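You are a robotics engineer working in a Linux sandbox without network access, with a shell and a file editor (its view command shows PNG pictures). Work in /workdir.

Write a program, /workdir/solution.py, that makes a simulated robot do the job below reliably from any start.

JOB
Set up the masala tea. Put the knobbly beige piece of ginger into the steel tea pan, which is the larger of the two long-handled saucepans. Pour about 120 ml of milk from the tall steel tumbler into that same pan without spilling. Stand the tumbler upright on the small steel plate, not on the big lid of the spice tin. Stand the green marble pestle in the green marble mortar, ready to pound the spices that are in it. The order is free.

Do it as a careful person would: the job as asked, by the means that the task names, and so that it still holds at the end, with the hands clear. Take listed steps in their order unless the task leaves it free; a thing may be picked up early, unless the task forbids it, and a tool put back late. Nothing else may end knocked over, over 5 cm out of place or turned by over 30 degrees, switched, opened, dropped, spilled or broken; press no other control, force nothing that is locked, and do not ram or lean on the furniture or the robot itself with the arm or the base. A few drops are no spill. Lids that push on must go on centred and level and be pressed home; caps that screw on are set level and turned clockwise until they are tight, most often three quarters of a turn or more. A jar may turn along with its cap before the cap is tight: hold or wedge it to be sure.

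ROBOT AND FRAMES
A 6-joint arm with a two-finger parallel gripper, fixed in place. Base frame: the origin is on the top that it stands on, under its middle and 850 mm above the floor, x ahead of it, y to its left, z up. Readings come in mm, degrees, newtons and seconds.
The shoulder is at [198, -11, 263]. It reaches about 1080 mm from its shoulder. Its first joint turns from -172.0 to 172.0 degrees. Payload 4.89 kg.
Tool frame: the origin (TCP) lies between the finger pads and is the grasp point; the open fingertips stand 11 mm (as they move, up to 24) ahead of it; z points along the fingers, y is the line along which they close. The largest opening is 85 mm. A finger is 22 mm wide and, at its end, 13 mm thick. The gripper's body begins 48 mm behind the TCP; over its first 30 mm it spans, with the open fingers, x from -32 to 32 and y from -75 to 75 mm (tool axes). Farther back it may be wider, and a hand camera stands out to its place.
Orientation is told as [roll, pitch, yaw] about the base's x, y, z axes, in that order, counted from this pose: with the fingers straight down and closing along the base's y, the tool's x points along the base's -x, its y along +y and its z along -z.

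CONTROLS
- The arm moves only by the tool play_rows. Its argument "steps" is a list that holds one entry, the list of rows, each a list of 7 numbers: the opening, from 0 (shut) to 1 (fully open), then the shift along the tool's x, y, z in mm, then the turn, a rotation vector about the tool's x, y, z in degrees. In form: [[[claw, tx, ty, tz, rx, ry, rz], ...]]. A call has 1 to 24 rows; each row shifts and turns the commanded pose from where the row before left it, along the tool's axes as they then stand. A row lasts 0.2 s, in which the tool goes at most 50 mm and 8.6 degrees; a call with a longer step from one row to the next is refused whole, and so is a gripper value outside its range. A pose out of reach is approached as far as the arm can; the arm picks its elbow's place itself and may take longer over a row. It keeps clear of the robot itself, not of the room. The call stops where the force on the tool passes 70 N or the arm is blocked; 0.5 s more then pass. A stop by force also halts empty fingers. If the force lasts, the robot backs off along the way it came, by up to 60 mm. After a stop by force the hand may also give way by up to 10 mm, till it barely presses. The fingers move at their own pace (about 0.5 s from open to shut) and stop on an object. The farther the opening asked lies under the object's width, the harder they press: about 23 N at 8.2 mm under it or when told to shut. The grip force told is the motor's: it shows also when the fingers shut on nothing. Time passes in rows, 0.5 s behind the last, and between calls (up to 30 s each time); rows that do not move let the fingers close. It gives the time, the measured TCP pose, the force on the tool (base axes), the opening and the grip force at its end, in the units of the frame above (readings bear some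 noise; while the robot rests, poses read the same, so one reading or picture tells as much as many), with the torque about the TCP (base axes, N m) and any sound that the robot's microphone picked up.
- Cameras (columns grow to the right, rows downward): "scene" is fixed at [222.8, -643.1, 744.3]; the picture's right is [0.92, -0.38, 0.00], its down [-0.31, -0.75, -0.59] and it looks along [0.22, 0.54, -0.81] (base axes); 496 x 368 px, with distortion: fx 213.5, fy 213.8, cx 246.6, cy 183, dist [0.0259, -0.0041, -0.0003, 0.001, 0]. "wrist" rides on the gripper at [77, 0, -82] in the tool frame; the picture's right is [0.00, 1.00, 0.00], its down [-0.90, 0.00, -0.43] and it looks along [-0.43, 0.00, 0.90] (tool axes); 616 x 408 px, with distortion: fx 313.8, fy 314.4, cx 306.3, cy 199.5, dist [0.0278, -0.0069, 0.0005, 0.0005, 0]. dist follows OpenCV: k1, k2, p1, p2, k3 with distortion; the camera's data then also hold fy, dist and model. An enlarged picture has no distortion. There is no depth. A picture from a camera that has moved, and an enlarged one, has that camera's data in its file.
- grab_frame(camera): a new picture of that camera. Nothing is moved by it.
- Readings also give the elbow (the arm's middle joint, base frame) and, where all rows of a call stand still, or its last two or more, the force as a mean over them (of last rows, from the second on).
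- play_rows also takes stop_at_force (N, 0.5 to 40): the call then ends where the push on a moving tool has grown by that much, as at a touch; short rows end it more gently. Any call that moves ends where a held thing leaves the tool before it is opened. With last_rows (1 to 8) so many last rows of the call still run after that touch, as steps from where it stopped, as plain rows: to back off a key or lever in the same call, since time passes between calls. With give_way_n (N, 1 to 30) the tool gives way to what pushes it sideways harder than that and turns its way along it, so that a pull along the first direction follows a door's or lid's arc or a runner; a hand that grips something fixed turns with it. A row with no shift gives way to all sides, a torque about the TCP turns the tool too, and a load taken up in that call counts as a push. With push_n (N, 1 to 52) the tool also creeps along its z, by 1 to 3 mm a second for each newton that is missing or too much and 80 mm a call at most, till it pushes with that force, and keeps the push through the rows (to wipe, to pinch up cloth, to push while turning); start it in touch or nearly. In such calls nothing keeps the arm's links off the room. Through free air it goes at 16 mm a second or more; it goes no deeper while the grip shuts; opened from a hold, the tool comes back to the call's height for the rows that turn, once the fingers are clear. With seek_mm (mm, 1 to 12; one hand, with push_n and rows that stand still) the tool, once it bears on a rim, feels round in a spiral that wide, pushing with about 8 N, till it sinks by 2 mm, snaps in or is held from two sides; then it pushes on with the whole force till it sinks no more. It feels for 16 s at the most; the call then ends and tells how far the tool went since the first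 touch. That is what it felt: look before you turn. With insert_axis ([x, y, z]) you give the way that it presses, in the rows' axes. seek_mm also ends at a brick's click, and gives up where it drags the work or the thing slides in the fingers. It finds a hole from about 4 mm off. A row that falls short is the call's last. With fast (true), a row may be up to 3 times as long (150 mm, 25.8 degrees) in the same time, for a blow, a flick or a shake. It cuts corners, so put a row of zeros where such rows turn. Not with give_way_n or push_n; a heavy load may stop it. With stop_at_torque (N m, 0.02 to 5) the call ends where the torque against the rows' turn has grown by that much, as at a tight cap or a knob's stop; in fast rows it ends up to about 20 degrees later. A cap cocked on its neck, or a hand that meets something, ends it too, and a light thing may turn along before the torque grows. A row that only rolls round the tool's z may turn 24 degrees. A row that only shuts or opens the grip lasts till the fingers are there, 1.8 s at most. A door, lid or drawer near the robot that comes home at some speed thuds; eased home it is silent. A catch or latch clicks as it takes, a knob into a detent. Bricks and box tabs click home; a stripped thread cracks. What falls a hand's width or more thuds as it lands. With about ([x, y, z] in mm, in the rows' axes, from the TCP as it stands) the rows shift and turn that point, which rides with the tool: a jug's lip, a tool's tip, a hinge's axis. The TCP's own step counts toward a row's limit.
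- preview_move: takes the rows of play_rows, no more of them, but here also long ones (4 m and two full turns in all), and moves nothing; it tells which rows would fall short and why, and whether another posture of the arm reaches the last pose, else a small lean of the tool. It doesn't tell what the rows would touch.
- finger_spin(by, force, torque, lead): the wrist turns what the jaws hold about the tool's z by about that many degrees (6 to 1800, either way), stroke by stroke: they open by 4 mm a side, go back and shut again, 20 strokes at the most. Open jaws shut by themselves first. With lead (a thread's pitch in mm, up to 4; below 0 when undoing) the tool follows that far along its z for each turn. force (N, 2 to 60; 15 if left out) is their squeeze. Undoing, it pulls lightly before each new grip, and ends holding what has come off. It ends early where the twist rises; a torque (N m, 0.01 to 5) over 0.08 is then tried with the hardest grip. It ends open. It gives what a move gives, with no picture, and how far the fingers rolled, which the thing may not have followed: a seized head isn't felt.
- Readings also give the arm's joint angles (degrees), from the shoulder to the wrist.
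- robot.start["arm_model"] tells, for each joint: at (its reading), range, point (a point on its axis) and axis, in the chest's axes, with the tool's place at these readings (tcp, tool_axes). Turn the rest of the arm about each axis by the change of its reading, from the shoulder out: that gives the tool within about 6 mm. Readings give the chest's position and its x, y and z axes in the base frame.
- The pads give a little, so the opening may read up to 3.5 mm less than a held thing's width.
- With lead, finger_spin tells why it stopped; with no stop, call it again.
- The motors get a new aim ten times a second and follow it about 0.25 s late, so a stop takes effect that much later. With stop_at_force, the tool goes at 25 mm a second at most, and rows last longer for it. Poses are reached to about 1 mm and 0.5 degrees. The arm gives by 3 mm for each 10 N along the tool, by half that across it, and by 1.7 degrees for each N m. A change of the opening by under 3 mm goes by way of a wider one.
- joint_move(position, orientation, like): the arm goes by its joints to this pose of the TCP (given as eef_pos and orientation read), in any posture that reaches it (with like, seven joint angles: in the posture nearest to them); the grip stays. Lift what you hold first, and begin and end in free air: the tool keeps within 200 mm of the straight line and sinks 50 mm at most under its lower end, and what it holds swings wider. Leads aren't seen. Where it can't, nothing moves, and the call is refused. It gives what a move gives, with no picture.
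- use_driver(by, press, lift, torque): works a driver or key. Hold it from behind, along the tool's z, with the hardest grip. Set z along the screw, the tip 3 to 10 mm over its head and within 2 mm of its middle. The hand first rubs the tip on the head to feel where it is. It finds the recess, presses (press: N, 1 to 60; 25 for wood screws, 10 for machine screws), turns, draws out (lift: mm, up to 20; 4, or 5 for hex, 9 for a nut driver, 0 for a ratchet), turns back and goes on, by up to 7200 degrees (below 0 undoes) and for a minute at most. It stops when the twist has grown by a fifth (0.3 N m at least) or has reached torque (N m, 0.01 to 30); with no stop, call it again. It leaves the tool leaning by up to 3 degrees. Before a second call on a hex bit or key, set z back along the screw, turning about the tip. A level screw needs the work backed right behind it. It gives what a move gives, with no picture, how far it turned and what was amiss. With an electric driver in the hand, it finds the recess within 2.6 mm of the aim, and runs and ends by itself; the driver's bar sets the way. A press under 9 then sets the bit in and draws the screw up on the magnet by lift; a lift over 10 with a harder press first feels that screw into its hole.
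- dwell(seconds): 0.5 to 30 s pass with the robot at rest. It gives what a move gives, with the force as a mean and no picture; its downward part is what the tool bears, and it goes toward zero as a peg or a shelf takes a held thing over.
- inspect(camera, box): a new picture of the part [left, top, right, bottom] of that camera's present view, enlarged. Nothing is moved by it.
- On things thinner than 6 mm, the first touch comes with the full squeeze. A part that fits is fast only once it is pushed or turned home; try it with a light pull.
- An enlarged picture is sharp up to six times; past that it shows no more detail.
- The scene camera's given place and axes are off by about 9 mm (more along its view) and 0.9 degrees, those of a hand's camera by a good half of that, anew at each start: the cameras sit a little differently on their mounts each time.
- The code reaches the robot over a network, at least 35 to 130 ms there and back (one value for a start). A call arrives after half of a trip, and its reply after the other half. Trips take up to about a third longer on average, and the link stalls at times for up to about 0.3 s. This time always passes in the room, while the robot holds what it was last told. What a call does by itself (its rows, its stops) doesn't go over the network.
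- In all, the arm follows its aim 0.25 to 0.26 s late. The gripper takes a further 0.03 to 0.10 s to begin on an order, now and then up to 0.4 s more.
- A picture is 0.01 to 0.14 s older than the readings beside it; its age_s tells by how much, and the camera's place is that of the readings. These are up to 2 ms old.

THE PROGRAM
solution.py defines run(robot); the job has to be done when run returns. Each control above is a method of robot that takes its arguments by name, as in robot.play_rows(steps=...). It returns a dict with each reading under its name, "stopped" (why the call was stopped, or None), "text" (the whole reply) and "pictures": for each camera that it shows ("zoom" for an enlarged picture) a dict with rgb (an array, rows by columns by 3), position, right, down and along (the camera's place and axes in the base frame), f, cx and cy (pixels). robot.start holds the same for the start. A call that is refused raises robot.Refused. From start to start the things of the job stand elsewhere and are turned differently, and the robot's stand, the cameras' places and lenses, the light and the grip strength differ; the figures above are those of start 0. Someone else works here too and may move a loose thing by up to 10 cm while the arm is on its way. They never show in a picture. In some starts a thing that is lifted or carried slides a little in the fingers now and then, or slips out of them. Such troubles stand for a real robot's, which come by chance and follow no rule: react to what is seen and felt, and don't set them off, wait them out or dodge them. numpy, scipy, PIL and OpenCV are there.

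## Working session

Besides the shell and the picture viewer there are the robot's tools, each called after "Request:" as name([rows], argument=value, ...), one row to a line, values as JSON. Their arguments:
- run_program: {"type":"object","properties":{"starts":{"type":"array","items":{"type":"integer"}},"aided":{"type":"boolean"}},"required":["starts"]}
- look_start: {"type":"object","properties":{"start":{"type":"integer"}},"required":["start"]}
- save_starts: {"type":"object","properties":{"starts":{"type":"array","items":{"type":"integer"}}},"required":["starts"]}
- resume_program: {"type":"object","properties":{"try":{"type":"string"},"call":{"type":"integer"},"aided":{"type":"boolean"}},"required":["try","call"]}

Start 0 reads:
t: 0.0
eef_pos: [161.0, -408.4, 438.6]
orientation: [0.0, 0.0, 0.0]
wrist_force: [0.4, 0.4, 0.9]
ft_torque: [0.03, -0.02, 0.03]
width: 85.1
gripper_force: 0.0
joint angles: [-94.7, -12.7, 0.0, 102.3, 89.6, 90.0, -94.7]
elbow: [76.1, 89.4, 677.9]
chest position: [-0.0, 0.1, 262.9]
chest axes: [[1.0, 0.0, 0.0], [0.0, 1.0, 0.0], [0.0, 0.0, 1.0]]
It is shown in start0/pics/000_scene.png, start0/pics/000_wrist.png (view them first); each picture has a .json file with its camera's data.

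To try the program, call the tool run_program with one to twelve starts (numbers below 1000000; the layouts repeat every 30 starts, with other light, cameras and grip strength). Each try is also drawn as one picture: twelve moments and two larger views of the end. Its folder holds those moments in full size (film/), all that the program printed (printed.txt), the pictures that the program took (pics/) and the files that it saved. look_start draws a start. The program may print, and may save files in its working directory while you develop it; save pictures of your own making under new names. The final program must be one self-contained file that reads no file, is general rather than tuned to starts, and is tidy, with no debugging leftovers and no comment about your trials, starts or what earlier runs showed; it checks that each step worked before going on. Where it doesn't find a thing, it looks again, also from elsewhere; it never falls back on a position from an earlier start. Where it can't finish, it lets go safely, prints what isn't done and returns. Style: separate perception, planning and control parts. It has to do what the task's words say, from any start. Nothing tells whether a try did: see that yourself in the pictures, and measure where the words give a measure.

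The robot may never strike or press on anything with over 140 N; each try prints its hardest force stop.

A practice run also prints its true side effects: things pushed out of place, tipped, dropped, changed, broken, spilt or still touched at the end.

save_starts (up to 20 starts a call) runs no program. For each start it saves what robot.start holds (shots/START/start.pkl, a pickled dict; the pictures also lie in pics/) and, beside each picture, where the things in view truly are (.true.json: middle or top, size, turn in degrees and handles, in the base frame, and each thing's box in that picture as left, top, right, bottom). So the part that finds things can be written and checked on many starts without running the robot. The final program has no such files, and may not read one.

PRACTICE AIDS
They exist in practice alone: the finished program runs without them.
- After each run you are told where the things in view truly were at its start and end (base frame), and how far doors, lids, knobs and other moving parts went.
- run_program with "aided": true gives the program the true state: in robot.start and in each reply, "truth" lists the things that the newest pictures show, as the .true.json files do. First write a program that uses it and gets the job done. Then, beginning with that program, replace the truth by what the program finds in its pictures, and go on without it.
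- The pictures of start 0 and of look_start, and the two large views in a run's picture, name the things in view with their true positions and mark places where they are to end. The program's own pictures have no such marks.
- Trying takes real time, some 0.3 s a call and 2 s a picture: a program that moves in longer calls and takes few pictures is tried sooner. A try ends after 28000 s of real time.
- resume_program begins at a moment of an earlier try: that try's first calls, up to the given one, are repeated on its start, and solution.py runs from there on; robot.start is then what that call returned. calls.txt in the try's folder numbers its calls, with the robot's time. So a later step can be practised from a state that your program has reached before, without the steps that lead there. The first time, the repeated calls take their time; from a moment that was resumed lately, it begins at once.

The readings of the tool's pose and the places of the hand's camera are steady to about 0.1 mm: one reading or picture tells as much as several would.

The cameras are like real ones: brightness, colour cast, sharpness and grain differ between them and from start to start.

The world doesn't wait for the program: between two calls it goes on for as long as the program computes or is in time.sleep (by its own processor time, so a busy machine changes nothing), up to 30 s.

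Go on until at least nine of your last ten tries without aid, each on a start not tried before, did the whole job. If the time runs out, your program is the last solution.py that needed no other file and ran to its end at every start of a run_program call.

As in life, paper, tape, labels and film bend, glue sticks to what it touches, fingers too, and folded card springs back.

```bash
cd /workdir && ls -laR . | head -50 && cat start0/pics/*.json; nproc; free -g; python3 -c "import cv2, scipy, numpy; print(cv2.__version__, scipy.__version__, numpy.__version__)"; pip list 2>/dev/null
```

```text
.:
total 16
drwxr-xr-x  4 agent agent 4096 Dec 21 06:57 .
drwxr-xr-x 22 root  root  4096 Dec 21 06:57 ..
drwxr-xr-x  2 agent agent 4096 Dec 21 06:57 pics
drwxr-xr-x  3 agent agent 4096 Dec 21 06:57 start0

./pics:
total 8
drwxr-xr-x 2 agent agent 4096 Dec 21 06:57 .
drwxr-xr-x 4 agent agent 4096 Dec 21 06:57 ..

./start0:
total 12
drwxr-xr-x 3 agent agent 4096 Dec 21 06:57 .
drwxr-xr-x 4 agent agent 4096 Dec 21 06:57 ..
drwxr-xr-x 2 agent agent 4096 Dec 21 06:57 pics

./start0/pics:
total 532
drwxr-xr-x 2 agent agent   4096 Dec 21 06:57 .
drwxr-xr-x 3 agent agent   4096 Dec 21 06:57 ..
-rw-r--r-- 1 agent agent    274 Jan  1  1970 000_scene.json
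-rw-r--r-- 1 agent agent 238112 Jan  1  1970 000_scene.png
-rw-r--r-- 1 agent agent    266 Jan  1  1970 000_wrist.json
-rw-r--r-- 1 agent agent 283751 Jan  1  1970 000_wrist.png
{"position": [222.8, -643.1, 744.3], "right": [0.9249, -0.3802, 0.0], "down": [-0.3077, -0.7487, -0.5871], "along": [0.2232, 0.5431, -0.8095], "f": 213.5, "cx": 246.6, "cy": 183.0, "fy": 213.8, "dist": [0.0259, -0.0041, -0.0003, 0.001, 0], "model": "radial", "age_s": 0.043}{"position": [83.7, -407.9, 519.8], "right": [0.0009, 1.0, 0.0005], "down": [0.9029, -0.001, 0.4299], "along": [0.4299, -0.0, -0.9029], "f": 313.8, "cx": 306.3, "cy": 199.5, "fy": 314.4, "dist": [0.0278, -0.0069, 0.0005, 0.0005, 0], "model": "radial", "age_s": 0.05}2
               total        used        free      shared  buff/cache   available
Mem:               3           0           3           0           0           3
Swap:              0           0           0
4.12.0 1.16.1 2.3.5
```

View /workdir/start0/pics/000_scene.png

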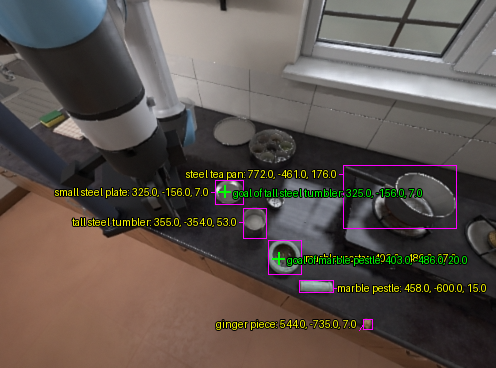

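View /workdir/start0/pics/000_wrist.png

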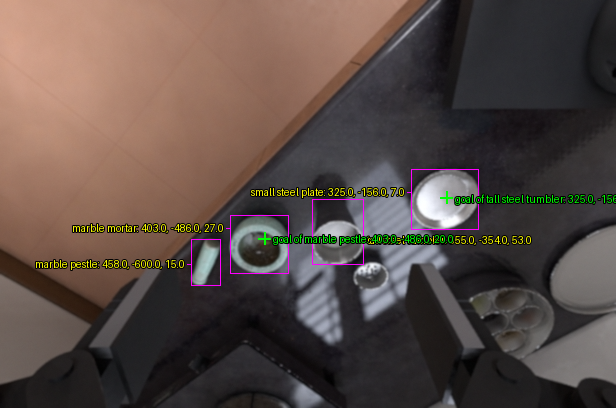

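Request:
save_starts(starts=[0,1,2,3,4,5,6,7,8,9,10,11,12,13,14,15,16,17,18,19])

```text
shots/0: start.pkl, pics/000_scene.true.json, pics/000_wrist.true.json
shots/1: start.pkl, pics/000_scene.true.json, pics/000_wrist.true.json
shots/2: start.pkl, pics/000_scene.true.json, pics/000_wrist.true.json
shots/3: start.pkl, pics/000_scene.true.json, pics/000_wrist.true.json
shots/4: start.pkl, pics/000_scene.true.json, pics/000_wrist.true.json
shots/5: start.pkl, pics/000_scene.true.json, pics/000_wrist.true.json
shots/6: start.pkl, pics/000_scene.true.json, pics/000_wrist.true.json
shots/7: start.pkl, pics/000_scene.true.json, pics/000_wrist.true.json
shots/8: start.pkl, pics/000_scene.true.json, pics/000_wrist.true.json
shots/9: start.pkl, pics/000_scene.true.json, pics/000_wrist.true.json
shots/10: start.pkl, pics/000_scene.true.json, pics/000_wrist.true.json
shots/11: start.pkl, pics/000_scene.true.json, pics/000_wrist.true.json
shots/12: start.pkl, pics/000_scene.true.json, pics/000_wrist.true.json
shots/13: start.pkl, pics/000_scene.true.json, pics/000_wrist.true.json
shots/14: start.pkl, pics/000_scene.true.json, pics/000_wrist.true.json
shots/15: start.pkl, pics/000_scene.true.json, pics/000_wrist.true.json
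shots/16: start.pkl, pics/000_scene.true.json, pics/000_wrist.true.json
shots/17: start.pkl, pics/000_scene.true.json, pics/000_wrist.true.json
shots/18: start.pkl, pics/000_scene.true.json, pics/000_wrist.true.json
shots/19: start.pkl, pics/000_scene.true.json, pics/000_wrist.true.json
```

Request:
look_start(start=1)

```text
t: 0.0
eef_pos: [559.7, -30.7, 496.3]
orientation: [0.0, 0.0, 0.0]
wrist_force: [0.1, -0.1, 0.4]
ft_torque: [0.03, -0.02, -0.01]
width: 85.2
gripper_force: 0.1
joint angles: [-19.0, -0.9, 0.0, 83.5, 82.6, 90.0, -19.1]
elbow: [56.3, 10.2, 689.3]
chest position: [0.2, 0.2, 263.0]
chest axes: [[1.0, 0.0004, 0.0], [-0.0004, 1.0, 0.0], [0.0, 0.0, 1.0]]
pictures: runs/002_start1/pics/000_scene.png, runs/002_start1/pics/000_wrist.png
```

```bash
cd /workdir && ls -R shots/0 && cat shots/0/pics/*.true.json; echo; python3 -c "
import pickle
s=pickle.load(open('shots/0/start.pkl','rb'))
for k,v in s.items():
    if k=='pictures':
        for c,p in v.items(): print(c,{a:(b if a!='rgb' else b.shape) for a,b in p.items()})
    else: print(k,':',v)
"
```

```text
shots/0:
pics
start.pkl

shots/0/pics:
000_scene.json
000_scene.png
000_scene.true.json
000_wrist.json
000_wrist.png
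000_wrist.true.json
{"time_s": 0.0, "things": [{"name": "ginger piece", "centre": [544.0, -735.0, 7.0], "size": [27.0, 21.0, 14.0], "yaw": 23.0, "tilt": 0, "foot_top_z": [0.0, 14.0], "box": [363, 319, 372, 329]}, {"name": "steel tea pan", "centre": [772.0, -461.0, 176.0], "size": [306.0, 150.0, 106.0], "yaw": 135.0, "tilt": 0, "foot_top_z": [123.0, 229.0], "handles": [[711.0, -400.0, 210.0]], "box": [343, 165, 456, 228]}, {"name": "tall steel tumbler", "centre": [355.0, -354.0, 53.0], "size": [78.0, 78.0, 105.0], "yaw": -27.0, "tilt": 0, "foot_top_z": [0.0, 105.0], "box": [243, 208, 266, 238]}, {"name": "small steel plate", "centre": [325.0, -156.0, 7.0], "size": [116.0, 116.0, 13.0], "yaw": -30.0, "tilt": 0, "foot_top_z": [0.0, 13.0], "box": [215, 180, 243, 204]}, {"name": "marble pestle", "centre": [458.0, -600.0, 15.0], "size": [101.0, 31.0, 31.0], "yaw": -24.0, "tilt": 1, "foot_top_z": [-1.0, 31.0], "box": [299, 280, 333, 292]}, {"name": "marble mortar", "centre": [403.0, -486.0, 27.0], "size": [104.0, 104.0, 54.0], "yaw": -45.0, "tilt": 0, "foot_top_z": [0.0, 54.0], "box": [268, 240, 301, 274]}]}{"time_s": 0.0, "things": [{"name": "ginger piece", "centre": [544.0, -735.0, 7.0], "size": [27.0, 21.0, 14.0], "yaw": 23.0, "tilt": 0, "foot_top_z": [0.0, 14.0]}, {"name": "steel tea pan", "centre": [772.0, -461.0, 176.0], "size": [306.0, 150.0, 106.0], "yaw": 135.0, "tilt": 0, "foot_top_z": [123.0, 229.0], "handles": [[711.0, -400.0, 210.0]]}, {"name": "tall steel tumbler", "centre": [355.0, -354.0, 53.0], "size": [78.0, 78.0, 105.0], "yaw": -27.0, "tilt": 0, "foot_top_z": [0.0, 105.0], "box": [312, 199, 363, 264]}, {"name": "small steel plate", "centre": [325.0, -156.0, 7.0], "size": [116.0, 116.0, 13.0], "yaw": -30.0, "tilt": 0, "foot_top_z": [0.0, 13.0], "box": [411, 169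, 478, 229]}, {"name": "marble pestle", "centre": [458.0, -600.0, 15.0], "size": [101.0, 31.0, 31.0], "yaw": -24.0, "tilt": 1, "foot_top_z": [-1.0, 31.0], "box": [191, 239, 220, 285]}, {"name": "marble mortar", "centre": [403.0, -486.0, 27.0], "size": [104.0, 104.0, 54.0], "yaw": -45.0, "tilt": 0, "foot_top_z": [0.0, 54.0], "box": [230, 215, 288, 273]}]}
stopped : None
text : t: 0.0
eef_pos: [161.0, -408.4, 438.6]
orientation: [0.0, 0.0, 0.0]
wrist_force: [0.4, 0.4, 0.9]
ft_torque: [0.03, -0.02, 0.03]
width: 85.1
gripper_force: 0.0
joint angles: [-94.7, -12.7, 0.0, 102.3, 89.6, 90.0, -94.7]
elbow: [76.1, 89.4, 677.9]
chest position: [-0.0, 0.1, 262.9]
chest axes: [[1.0, 0.0, 0.0], [0.0, 1.0, 0.0], [0.0, 0.0, 1.0]]
t : 0.0
eef_pos : [161.0, -408.4, 438.6]
orientation : [0.0, 0.0, 0.0]
wrist_force : [0.4, 0.4, 0.9]
ft_torque : [0.03, -0.02, 0.03]
width : 85.1
gripper_force : 0.0
joint angles : [-94.7, -12.7, 0.0, 102.3, 89.6, 90.0, -94.7]
elbow : [76.1, 89.4, 677.9]
chest position : [-0.0, 0.1, 262.9]
chest axes : [[1.0, 0.0, 0.0], [0.0, 1.0, 0.0], [0.0, 0.0, 1.0]]
scene {'position': array([ 222.8, -643.1,  744.3]), 'right': array([ 0.9249, -0.3802,  0.    ]), 'down': array([-0.3077, -0.7487, -0.5871]), 'along': array([ 0.2232,  0.5431, -0.8095]), 'f': 213.5, 'cx': 246.6, 'cy': 183.0, 'fy': 213.8, 'dist': array([ 0.0259, -0.0041, -0.0003,  0.001 ,  0.    ]), 'model': 'radial', 'age_s': 0.043, 'rgb': (368, 496, 3)}
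wrist {'position': array([  83.7, -407.9,  519.8]), 'right': array([9.e-04, 1.e+00, 5.e-04]), 'down': array([ 0.9029, -0.001 ,  0.4299]), 'along': array([ 0.4299, -0.    , -0.9029]), 'f': 313.8, 'cx': 306.3, 'cy': 199.5, 'fy': 314.4, 'dist': array([ 0.0278, -0.0069,  0.0005,  0.0005,  0.    ]), 'model': 'radial', 'age_s': 0.05, 'rgb': (408, 616, 3)}
arm_model : {'at': [-94.68, -12.67, 0.0, 102.26, 89.59, 90.0, -94.68], 'range': [[-170.0, 170.0], [-95.0, 112.0], [0.0, 0.0], [2.0, 164.0], [-66.0, 273.0], [-170.0, 170.0], [-175.0, 175.0]], 'point': [[60.0, 0.0, 0.0], [197.5, -11.3, 0.0], [197.5, -11.3, 0.0], [74.6, 92.3, 414.7], [42.6, -298.3, 417.5], [169.2, -308.7, 417.5], [161.0, -408.4, 317.5]], 'axis': [[0.0, 0.0, 1.0], [0.9967, -0.0816, 0.0], [0.0, 0.0, 0.0], [0.9967, -0.0816, 0.0], [-0.9967, 0.0816, 0.0], [0.0816, 0.9967, 0.0001], [0.0, 0.0001, -1.0]], 'slides': [False, False, False, False, False, False, False], 'tcp': [161.0, -408.4, 175.4], 'tool_axes': [[-1.0, 0.0, 0.0], [0.0, 1.0, 0.0001], [0.0, 0.0001, -1.0]]}
```

View /workdir/runs/002_start1/pics/000_scene.png

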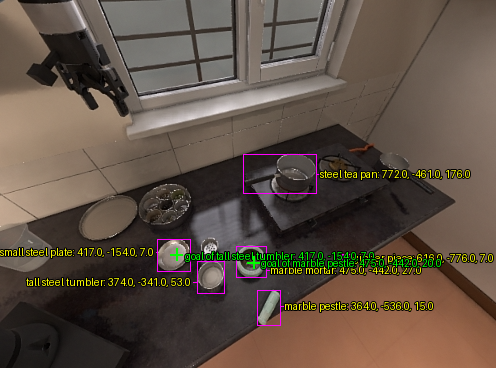

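View /workdir/runs/002_start1/pics/000_wrist.png

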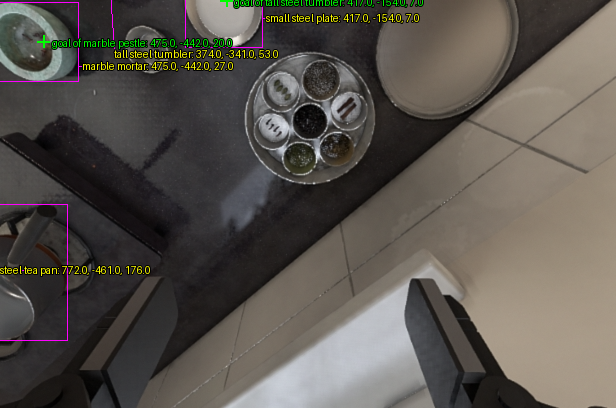

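```bash
cd /workdir && cat > tab.py <<'E'
import json,pickle,glob,sys
import numpy as np
for i in sorted(int(p.split('/')[1]) for p in glob.glob('shots/*')):
    s=pickle.load(open(f'shots/{i}/start.pkl','rb'))
    t={}
    for c in('scene','wrist'):
        for th in json.load(open(f'shots/{i}/pics/000_{c}.true.json'))['things']: t[th['name']]=th
    sc=s['pictures']['scene']
    print(i,'eef',s['eef_pos'],s['orientation'],'cam',sc['position'],sc['along'],sc['f'],sc['rgb'].shape,s['pictures']['wrist']['rgb'].shape,s['pictures']['wrist']['f'], s['chest position'])
    for n,th in t.items(): print('    ',n,th['centre'],th['size'],th['yaw'],th['tilt'],th['foot_top_z'],th.get('handles',''))
E
python3 tab.py
python3 - <<'E'
import pickle,numpy as np,cv2
for k in range(0,20,4):
    ims=[pickle.load(open(f'/workdir/shots/{i}/start.pkl','rb'))['pictures']['scene']['rgb'] for i in range(k,k+4)]
    ims=[cv2.resize(i,(992,736),interpolation=cv2.INTER_CUBIC) for i in ims]
    m=np.vstack([np.hstack(ims[:2]),np.hstack(ims[2:])])
    cv2.imwrite(f'/workdir/pics/sc{k}.png',m[...,::-1])
E
```

```text
0 eef [161.0, -408.4, 438.6] [0.0, 0.0, 0.0] cam [ 222.8 -643.1  744.3] [ 0.2232  0.5431 -0.8095] 213.5 (368, 496, 3) (408, 616, 3) 313.8 [-0.0, 0.1, 262.9]
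     ginger piece [544.0, -735.0, 7.0] [27.0, 21.0, 14.0] 23.0 0 [0.0, 14.0] 
     steel tea pan [772.0, -461.0, 176.0] [306.0, 150.0, 106.0] 135.0 0 [123.0, 229.0] [[711.0, -400.0, 210.0]]
     tall steel tumbler [355.0, -354.0, 53.0] [78.0, 78.0, 105.0] -27.0 0 [0.0, 105.0] 
     small steel plate [325.0, -156.0, 7.0] [116.0, 116.0, 13.0] -30.0 0 [0.0, 13.0] 
     marble pestle [458.0, -600.0, 15.0] [101.0, 31.0, 31.0] -24.0 1 [-1.0, 31.0] 
     marble mortar [403.0, -486.0, 27.0] [104.0, 104.0, 54.0] -45.0 0 [0.0, 54.0] 
1 eef [559.7, -30.7, 496.3] [0.0, 0.0, 0.0] cam [ 228.  -497.3  745.1] [ 0.6289  0.2067 -0.7495] 192.3 (368, 496, 3) (408, 616, 3) 313.8 [0.2, 0.2, 263.0]
     ginger piece [616.0, -776.0, 7.0] [27.0, 21.0, 14.0] -55.0 0 [0.0, 14.0] 
     steel tea pan [772.0, -461.0, 176.0] [306.0, 150.0, 106.0] 135.0 0 [123.0, 229.0] [[711.0, -399.0, 210.0]]
     tall steel tumbler [374.0, -341.0, 53.0] [78.0, 78.0, 105.0] -118.0 0 [0.0, 105.0] 
     small steel plate [417.0, -154.0, 7.0] [116.0, 116.0, 13.0] -178.0 0 [0.0, 13.0] 
     marble pestle [364.0, -536.0, 15.0] [101.0, 31.0, 31.0] 163.0 1 [-1.0, 31.0] 
     marble mortar [475.0, -442.0, 27.0] [104.0, 104.0, 54.0] -31.0 0 [0.0, 54.0] 
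2 eef [559.5, 32.3, 441.8] [0.0, 0.0, 0.0] cam [ 227.4 -643.4  586.5] [ 0.5785  0.5087 -0.6376] 187.2 (368, 496, 3) (408, 616, 3) 313.8 [-0.1, -0.0, 263.0]
     ginger piece [492.0, -609.0, 7.0] [27.0, 21.0, 14.0] -59.0 0 [0.0, 14.0] 
     steel tea pan [772.0, -461.0, 176.0] [306.0, 150.0, 106.0] 135.0 0 [123.0, 229.0] [[711.0, -400.0, 210.0]]
     tall steel tumbler [207.0, -289.0, 53.0] [78.0, 78.0, 105.0] -143.0 0 [0.0, 105.0] 
     small steel plate [443.0, -141.0, 7.0] [116.0, 116.0, 13.0] -139.0 0 [0.0, 13.0] 
     marble pestle [513.0, -456.0, 15.0] [101.0, 31.0, 31.0] -125.0 1 [-1.0, 31.0] 
     marble mortar [438.0, -382.0, 27.0] [104.0, 104.0, 54.0] 141.0 0 [0.0, 54.0] 
     cinnamon cup [570.0, 43.0, 23.0] [61.0, 58.0, 38.0] -45.0 0 [4.0, 42.0] 
     cumin cup [523.0, -4.0, 23.0] [61.0, 58.0, 38.0] -45.0 0 [4.0, 42.0] 
     black pepper cup [587.0, -21.0, 23.0] [61.0, 58.0, 38.0] -45.0 0 [4.0, 42.0] 
     coriander cup [634.0, 26.0, 23.0] [61.0, 58.0, 38.0] -45.0 0 [4.0, 42.0] 
     round spice tin [587.0, -21.0, 29.0] [210.0, 210.0, 58.0] -45.0 0 [0.0, 58.0] 
     cinnamon bark piece [575.0, 46.0, 10.0] [34.0, 9.0, 3.0] 137.0 0 [8.0, 11.0] 
     cardamom cup [540.0, -68.0, 23.0] [61.0, 58.0, 38.0] -45.0 0 [4.0, 42.0] 
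     fennel cup [651.0, -38.0, 23.0] [61.0, 58.0, 38.0] -45.0 0 [4.0, 42.0] 
     cardamom pod [551.0, -59.0, 11.0] [16.0, 8.0, 7.0] 133.0 16 [5.0, 16.0] 
3 eef [190.6, -481.6, 502.6] [0.0, 0.0, 0.0] cam [  58.7 -641.9  589.9] [ 0.6762  0.6354 -0.3729] 201.2 (368, 496, 3) (408, 616, 3) 313.8 [-0.0, 0.1, 262.9]
     ginger piece [637.0, -692.0, 7.0] [27.0, 21.0, 14.0] 7.0 0 [0.0, 14.0] 
     steel tea pan [772.0, -461.0, 176.0] [306.0, 150.0, 106.0] 135.0 0 [123.0, 229.0] [[711.0, -400.0, 210.0]]
     tall steel tumbler [322.0, -256.0, 53.0] [78.0, 78.0, 105.0] 129.0 0 [0.0, 105.0] 
     small steel plate [295.0, -90.0, 7.0] [116.0, 116.0, 13.0] 60.0 0 [0.0, 13.0] 
     marble pestle [562.0, -513.0, 15.0] [101.0, 31.0, 31.0] -89.0 1 [-1.0, 31.0] 
     marble mortar [497.0, -493.0, 27.0] [104.0, 104.0, 54.0] -45.0 0 [0.0, 54.0] 
4 eef [581.6, -188.4, 440.8] [0.0, 0.0, 0.0] cam [ 228.5 -644.1  747. ] [ 0.6626  0.456  -0.5941] 196.7 (368, 496, 3) (408, 616, 3) 313.8 [0.1, -0.1, 263.0]
     ginger piece [598.0, -48.0, 7.0] [27.0, 21.0, 14.0] 108.0 0 [0.0, 14.0] 
     steel tea pan [872.0, 220.0, 176.0] [306.0, 150.0, 106.0] 180.0 0 [123.0, 229.0] [[785.0, 220.0, 210.0]]
     tall steel tumbler [366.0, 12.0, 53.0] [78.0, 78.0, 105.0] -38.0 0 [0.0, 105.0] 
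     small steel plate [260.0, 202.0, 7.0] [116.0, 116.0, 13.0] 100.0 0 [0.0, 13.0] 
     marble pestle [760.0, 35.0, 15.0] [101.0, 31.0, 31.0] -44.0 1 [-1.0, 31.0] 
     marble mortar [725.0, -111.0, 27.0] [104.0, 104.0, 54.0] -83.0 0 [0.0, 54.0] 
5 eef [518.9, -71.6, 516.8] [0.0, 0.0, 0.0] cam [ 227.4 -644.5  745.8] [ 0.5786  0.4351 -0.6899] 200.3 (368, 496, 3) (408, 616, 3) 313.8 [-0.1, -0.1, 262.8]
     ginger piece [680.0, -769.0, 7.0] [27.0, 21.0, 14.0] 54.0 0 [0.0, 14.0] 
     steel tea pan [772.0, -461.0, 176.0] [306.0, 150.0, 106.0] 135.0 0 [123.0, 229.0] [[711.0, -399.0, 210.0]]
     tall steel tumbler [180.0, -290.0, 53.0] [78.0, 78.0, 105.0] -136.0 0 [0.0, 105.0] 
     small steel plate [409.0, -185.0, 7.0] [116.0, 116.0, 13.0] 135.0 0 [0.0, 13.0] 
     marble pestle [441.0, -576.0, 15.0] [101.0, 31.0, 31.0] 154.0 1 [-1.0, 31.0] 
     marble mortar [516.0, -458.0, 27.0] [104.0, 104.0, 54.0] 40.0 0 [0.0, 54.0] 
6 eef [402.7, 351.5, 507.0] [0.0, 0.0, 0.0] cam [ 406.7 -491.   588.6] [ 0.5225  0.7102 -0.4718] 181.8 (368, 496, 3) (408, 616, 3) 313.8 [-0.1, 0.1, 263.0]
     ginger piece [663.0, 61.0, 7.0] [27.0, 21.0, 14.0] 22.0 0 [0.0, 14.0] 
     steel tea pan [872.0, 220.0, 176.0] [306.0, 150.0, 106.0] 180.0 0 [123.0, 229.0] [[785.0, 220.0, 210.0]]
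     tall steel tumbler [350.0, -55.0, 53.0] [78.0, 78.0, 105.0] 116.0 0 [0.0, 105.0] 
     small steel plate [360.0, 122.0, 7.0] [116.0, 116.0, 13.0] 138.0 0 [0.0, 13.0] 
     marble pestle [760.0, 35.0, 15.0] [101.0, 31.0, 31.0] -44.0 1 [-1.0, 31.0] 
     marble mortar [688.0, -99.0, 27.0] [104.0, 104.0, 54.0] -59.0 0 [0.0, 54.0] 
7 eef [557.7, -56.0, 514.0] [0.0, 0.0, 0.0] cam [ 227.5 -495.1  745.5] [ 0.587   0.3808 -0.7144] 196.4 (368, 496, 3) (408, 616, 3) 313.8 [-0.1, 0.0, 262.9]
     ginger piece [463.0, -644.0, 7.0] [27.0, 21.0, 14.0] 80.0 0 [0.0, 14.0] 
     steel tea pan [772.0, -461.0, 176.0] [306.0, 150.0, 106.0] 135.0 0 [123.0, 229.0] [[711.0, -400.0, 210.0]]
     tall steel tumbler [366.0, -345.0, 53.0] [78.0, 78.0, 105.0] -179.0 0 [0.0, 105.0] 
     small steel plate [306.0, -118.0, 7.0] [116.0, 116.0, 13.0] 178.0 0 [0.0, 13.0] 
     marble pestle [562.0, -513.0, 15.0] [101.0, 31.0, 31.0] -89.0 1 [-1.0, 31.0] 
     marble mortar [497.0, -493.0, 27.0] [104.0, 104.0, 54.0] -45.0 0 [0.0, 54.0] 
8 eef [558.6, 48.6, 516.7] [0.0, 0.0, 0.0] cam [ 227.2 -644.3  745.8] [ 0.567   0.4509 -0.6894] 208.2 (368, 496, 3) (408, 616, 3) 313.8 [0.2, 0.0, 263.0]
     ginger piece [476.0, -651.0, 7.0] [27.0, 21.0, 14.0] -71.0 0 [0.0, 14.0] 
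     steel tea pan [772.0, -461.0, 176.0] [306.0, 150.0, 106.0] 135.0 0 [123.0, 229.0] [[711.0, -399.0, 210.0]]
     tall steel tumbler [357.0, -363.0, 53.0] [78.0, 78.0, 105.0] 58.0 0 [0.0, 105.0] 
     small steel plate [405.0, -118.0, 7.0] [116.0, 116.0, 13.0] 138.0 0 [0.0, 13.0] 
     marble pestle [562.0, -513.0, 15.0] [101.0, 31.0, 31.0] -89.0 1 [-1.0, 31.0] 
     marble mortar [497.0, -493.0, 27.0] [104.0, 104.0, 54.0] -45.0 0 [0.0, 54.0] 
9 eef [479.3, -23.7, 470.5] [0.0, 0.0, 0.0] cam [ 226.2 -643.8  745.3] [ 0.4875  0.4865 -0.725 ] 208.5 (368, 496, 3) (408, 616, 3) 313.8 [0.0, 0.0, 263.0]
     ginger piece [469.0, -398.0, 7.0] [27.0, 21.0, 14.0] 176.0 0 [0.0, 14.0] 
     steel tea pan [737.0, -425.0, 176.0] [306.0, 150.0, 106.0] 135.0 0 [123.0, 229.0] [[675.0, -364.0, 210.0]]
     tall steel tumbler [262.0, -318.0, 53.0] [78.0, 78.0, 105.0] -160.0 0 [0.0, 105.0] 
     small steel plate [343.0, -104.0, 7.0] [116.0, 116.0, 13.0] 62.0 0 [0.0, 13.0] 
     marble pestle [463.0, -574.0, 15.0] [101.0, 31.0, 31.0] -70.0 1 [-1.0, 31.0] 
     marble mortar [380.0, -447.0, 27.0] [104.0, 104.0, 54.0] -45.0 0 [0.0, 54.0] 
10 eef [512.5, 136.2, 450.2] [0.0, 0.0, 0.0] cam [ 229.1 -642.3  590. ] [ 0.7153  0.6018 -0.3553] 189.5 (368, 496, 3) (408, 616, 3) 313.8 [0.2, -0.1, 263.1]
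     ginger piece [850.0, -45.0, 7.0] [27.0, 21.0, 14.0] -152.0 0 [0.0, 14.0] 
     steel tea pan [872.0, 220.0, 176.0] [306.0, 150.0, 106.0] 180.0 0 [123.0, 229.0] [[785.0, 220.0, 210.0]]
     tall steel tumbler [344.0, -70.0, 53.0] [78.0, 78.0, 105.0] 113.0 0 [0.0, 105.0] 
     small steel plate [239.0, 234.0, 7.0] [116.0, 116.0, 13.0] 107.0 0 [0.0, 13.0] 
     marble pestle [760.0, 35.0, 15.0] [101.0, 31.0, 31.0] -44.0 1 [-1.0, 31.0] 
     marble mortar [640.0, -7.0, 27.0] [104.0, 104.0, 54.0] -171.0 0 [0.0, 54.0] 
     small steel cup [535.0, 145.0, 15.0] [64.0, 64.0, 31.0] 0.0 0 [0.0, 31.0] 
11 eef [394.8, -268.0, 449.9] [0.0, 0.0, 0.0] cam [  56.9 -644.5  745.3] [ 0.5405  0.4303 -0.723 ] 238.0 (368, 496, 3) (408, 616, 3) 313.8 [0.1, -0.3, 263.1]
     ginger piece [360.0, -491.0, 7.0] [27.0, 21.0, 14.0] -73.0 0 [0.0, 14.0] 
     steel tea pan [772.0, -461.0, 176.0] [306.0, 150.0, 106.0] 135.0 0 [123.0, 229.0] [[711.0, -399.0, 210.0]]
     tall steel tumbler [269.0, -370.0, 53.0] [78.0, 78.0, 105.0] 71.0 0 [0.0, 105.0] 
     small steel plate [361.0, -116.0, 7.0] [116.0, 116.0, 13.0] 3.0 0 [0.0, 13.0] 
     marble pestle [426.0, -571.0, 15.0] [101.0, 31.0, 31.0] -70.0 1 [-1.0, 31.0] 
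     marble mortar [453.0, -459.0, 27.0] [104.0, 104.0, 54.0] -45.0 0 [0.0, 54.0] 
     small steel cup [481.0, -276.0, 15.0] [64.0, 64.0, 31.0] -45.0 0 [0.0, 31.0] 
12 eef [495.6, 129.4, 443.3] [0.0, 0.0, 0.0] cam [ 228.1 -641.1  590.1] [ 0.6323  0.6923 -0.3477] 224.8 (368, 496, 3) (408, 616, 3) 313.8 [0.0, 0.0, 263.0]
     ginger piece [1056.0, -35.0, 7.0] [27.0, 21.0, 14.0] -60.0 0 [0.0, 14.0] 
     steel tea pan [872.0, 220.0, 176.0] [306.0, 150.0, 106.0] 180.0 0 [123.0, 229.0] [[785.0, 220.0, 210.0]]
     tall steel tumbler [354.0, 35.0, 53.0] [78.0, 78.0, 105.0] 106.0 0 [0.0, 105.0] 
     small steel plate [342.0, 174.0, 7.0] [116.0, 116.0, 13.0] -14.0 0 [0.0, 13.0] 
     marble pestle [740.0, -129.0, 15.0] [101.0, 31.0, 31.0] 22.0 1 [-1.0, 31.0] 
     marble mortar [682.0, 6.0, 27.0] [104.0, 104.0, 54.0] 143.0 0 [0.0, 54.0] 
     small steel cup [535.0, 145.0, 15.0] [64.0, 64.0, 31.0] 0.0 0 [0.0, 31.0] 
13 eef [499.3, -130.8, 541.6] [0.0, 0.0, 0.0] cam [ 226.7 -494.3  745.3] [ 0.524   0.4488 -0.7239] 167.9 (368, 496, 3) (408, 616, 3) 313.8 [0.1, 0.1, 263.0]
     ginger piece [612.0, -773.0, 7.0] [27.0, 21.0, 14.0] -144.0 0 [0.0, 14.0] 
     steel tea pan [772.0, -461.0, 176.0] [306.0, 150.0, 106.0] 135.0 0 [123.0, 229.0] [[711.0, -399.0, 210.0]]
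     tall steel tumbler [340.0, -340.0, 53.0] [78.0, 78.0, 105.0] 106.0 0 [0.0, 105.0] 
     small steel plate [344.0, 21.0, 7.0] [116.0, 116.0, 13.0] 177.0 0 [0.0, 13.0] 
     marble pestle [515.0, -486.0, 15.0] [101.0, 31.0, 31.0] -152.0 1 [-1.0, 31.0] 
     marble mortar [379.0, -530.0, 27.0] [104.0, 104.0, 54.0] 40.0 0 [0.0, 54.0] 
14 eef [329.9, -378.4, 545.1] [0.0, 0.0, 0.0] cam [  58.2 -497.   745.3] [ 0.6408  0.2354 -0.7307] 221.3 (368, 496, 3) (408, 616, 3) 313.8 [-0.1, 0.1, 262.9]
     ginger piece [545.0, -724.0, 7.0] [27.0, 21.0, 14.0] -45.0 0 [0.0, 14.0] 
     steel tea pan [772.0, -461.0, 176.0] [306.0, 150.0, 106.0] 135.0 0 [123.0, 229.0] [[711.0, -399.0, 210.0]]
     tall steel tumbler [238.0, -301.0, 53.0] [78.0, 78.0, 105.0] -97.0 0 [0.0, 105.0] 
     small steel plate [362.0, -69.0, 7.0] [116.0, 116.0, 13.0] 117.0 0 [0.0, 13.0] 
     marble pestle [562.0, -513.0, 15.0] [101.0, 31.0, 31.0] -89.0 1 [-1.0, 31.0] 
     marble mortar [411.0, -563.0, 27.0] [104.0, 104.0, 54.0] 74.0 0 [0.0, 54.0] 
15 eef [430.8, -222.7, 449.2] [-0.1, 0.2, 0.0] cam [ 226.9 -645.4  744.9] [ 0.5456  0.3596 -0.757 ] 235.5 (368, 496, 3) (408, 616, 3) 313.8 [-0.1, 0.2, 262.9]
     ginger piece [387.0, -547.0, 7.0] [27.0, 21.0, 14.0] 108.0 0 [0.0, 14.0] 
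     steel tea pan [772.0, -461.0, 176.0] [306.0, 150.0, 106.0] 135.0 0 [123.0, 229.0] [[711.0, -399.0, 210.0]]
     tall steel tumbler [220.0, -337.0, 53.0] [78.0, 78.0, 105.0] 40.0 0 [0.0, 105.0] 
     small steel plate [349.0, -165.0, 7.0] [116.0, 116.0, 13.0] 121.0 0 [0.0, 13.0] 
     marble pestle [523.0, -357.0, 15.0] [101.0, 31.0, 31.0] 74.0 1 [-1.0, 31.0] 
     marble mortar [480.0, -610.0, 27.0] [104.0, 104.0, 54.0] 156.0 0 [0.0, 54.0] 
     small steel cup [481.0, -276.0, 15.0] [64.0, 64.0, 31.0] -45.0 0 [0.0, 31.0] 
16 eef [147.6, -460.9, 511.7] [0.0, 0.0, 0.0] cam [  59.  -642.8  588.9] [ 0.6982  0.5603 -0.4457] 169.7 (368, 496, 3) (408, 616, 3) 313.8 [-0.0, 0.0, 263.0]
     ginger piece [397.0, -444.0, 7.0] [27.0, 21.0, 14.0] 25.0 0 [0.0, 14.0] 
     steel tea pan [772.0, -461.0, 176.0] [306.0, 150.0, 106.0] 135.0 0 [123.0, 229.0] [[711.0, -399.0, 210.0]]
     tall steel tumbler [185.0, -295.0, 53.0] [78.0, 78.0, 105.0] -105.0 0 [0.0, 105.0] 
     small steel plate [378.0, -191.0, 7.0] [116.0, 116.0, 13.0] -88.0 0 [0.0, 13.0] 
     marble pestle [562.0, -513.0, 15.0] [101.0, 31.0, 31.0] -89.0 1 [-1.0, 31.0] 
     marble mortar [497.0, -493.0, 27.0] [104.0, 104.0, 54.0] -45.0 0 [0.0, 54.0] 
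17 eef [364.1, -242.3, 510.0] [0.0, 0.0, 0.0] cam [ 224.8 -496.1  743.4] [ 0.3774  0.3102 -0.8726] 184.8 (368, 496, 3) (408, 616, 3) 313.8 [-0.1, -0.1, 262.9]
     ginger piece [511.0, -612.0, 7.0] [27.0, 21.0, 14.0] -9.0 0 [0.0, 14.0] 
     steel tea pan [772.0, -461.0, 176.0] [306.0, 150.0, 106.0] 135.0 0 [123.0, 229.0] [[711.0, -399.0, 210.0]]
     tall steel tumbler [214.0, -310.0, 53.0] [78.0, 78.0, 105.0] 107.0 0 [0.0, 105.0] 
     small steel plate [385.0, -167.0, 7.0] [116.0, 116.0, 13.0] 110.0 0 [0.0, 13.0] 
     marble pestle [465.0, -571.0, 15.0] [101.0, 31.0, 31.0] -123.0 1 [-1.0, 31.0] 
     marble mortar [373.0, -519.0, 27.0] [104.0, 104.0, 54.0] 162.0 0 [0.0, 54.0] 
18 eef [560.5, -0.7, 501.9] [0.0, 0.0, 0.0] cam [ 225.4 -641.4  586.8] [ 0.4202  0.6763 -0.605 ] 163.2 (368, 496, 3) (408, 616, 3) 313.8 [-0.1, -0.0, 263.0]
     ginger piece [468.0, -626.0, 7.0] [27.0, 21.0, 14.0] -20.0 0 [0.0, 14.0] 
     steel tea pan [772.0, -461.0, 176.0] [306.0, 150.0, 106.0] 135.0 0 [123.0, 229.0] [[711.0, -399.0, 210.0]]
     tall steel tumbler [221.0, -333.0, 53.0] [78.0, 78.0, 105.0] 132.0 0 [0.0, 105.0] 
     small steel plate [363.0, -83.0, 7.0] [116.0, 116.0, 13.0] 40.0 0 [0.0, 13.0] 
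     marble pestle [562.0, -513.0, 15.0] [101.0, 31.0, 31.0] -89.0 1 [-1.0, 31.0] 
     marble mortar [350.0, -505.0, 27.0] [104.0, 104.0, 54.0] 147.0 0 [0.0, 54.0] 
     cumin jar [318.0, 303.0, 730.0] [43.0, 43.0, 100.0] -34.0 0 [680.0, 780.0] 
19 eef [424.0, -146.9, 507.2] [0.0, 0.0, 0.1] cam [ 406.1 -643.1  585.8] [ 0.4706  0.542  -0.6963] 163.2 (368, 496, 3) (408, 616, 3) 313.8 [-0.1, 0.1, 263.1]
     ginger piece [538.0, -662.0, 7.0] [27.0, 21.0, 14.0] -129.0 0 [0.0, 14.0] 
     steel tea pan [772.0, -461.0, 176.0] [306.0, 150.0, 106.0] 135.0 0 [123.0, 229.0] [[711.0, -399.0, 210.0]]
     tall steel tumbler [244.0, -313.0, 53.0] [78.0, 78.0, 105.0] 120.0 0 [0.0, 105.0] 
     small steel plate [370.0, -183.0, 7.0] [116.0, 116.0, 13.0] -1.0 0 [0.0, 13.0] 
     marble pestle [562.0, -513.0, 15.0] [101.0, 31.0, 31.0] -89.0 1 [-1.0, 31.0] 
     marble mortar [456.0, -420.0, 27.0] [104.0, 104.0, 54.0] 85.0 0 [0.0, 54.0] 
```

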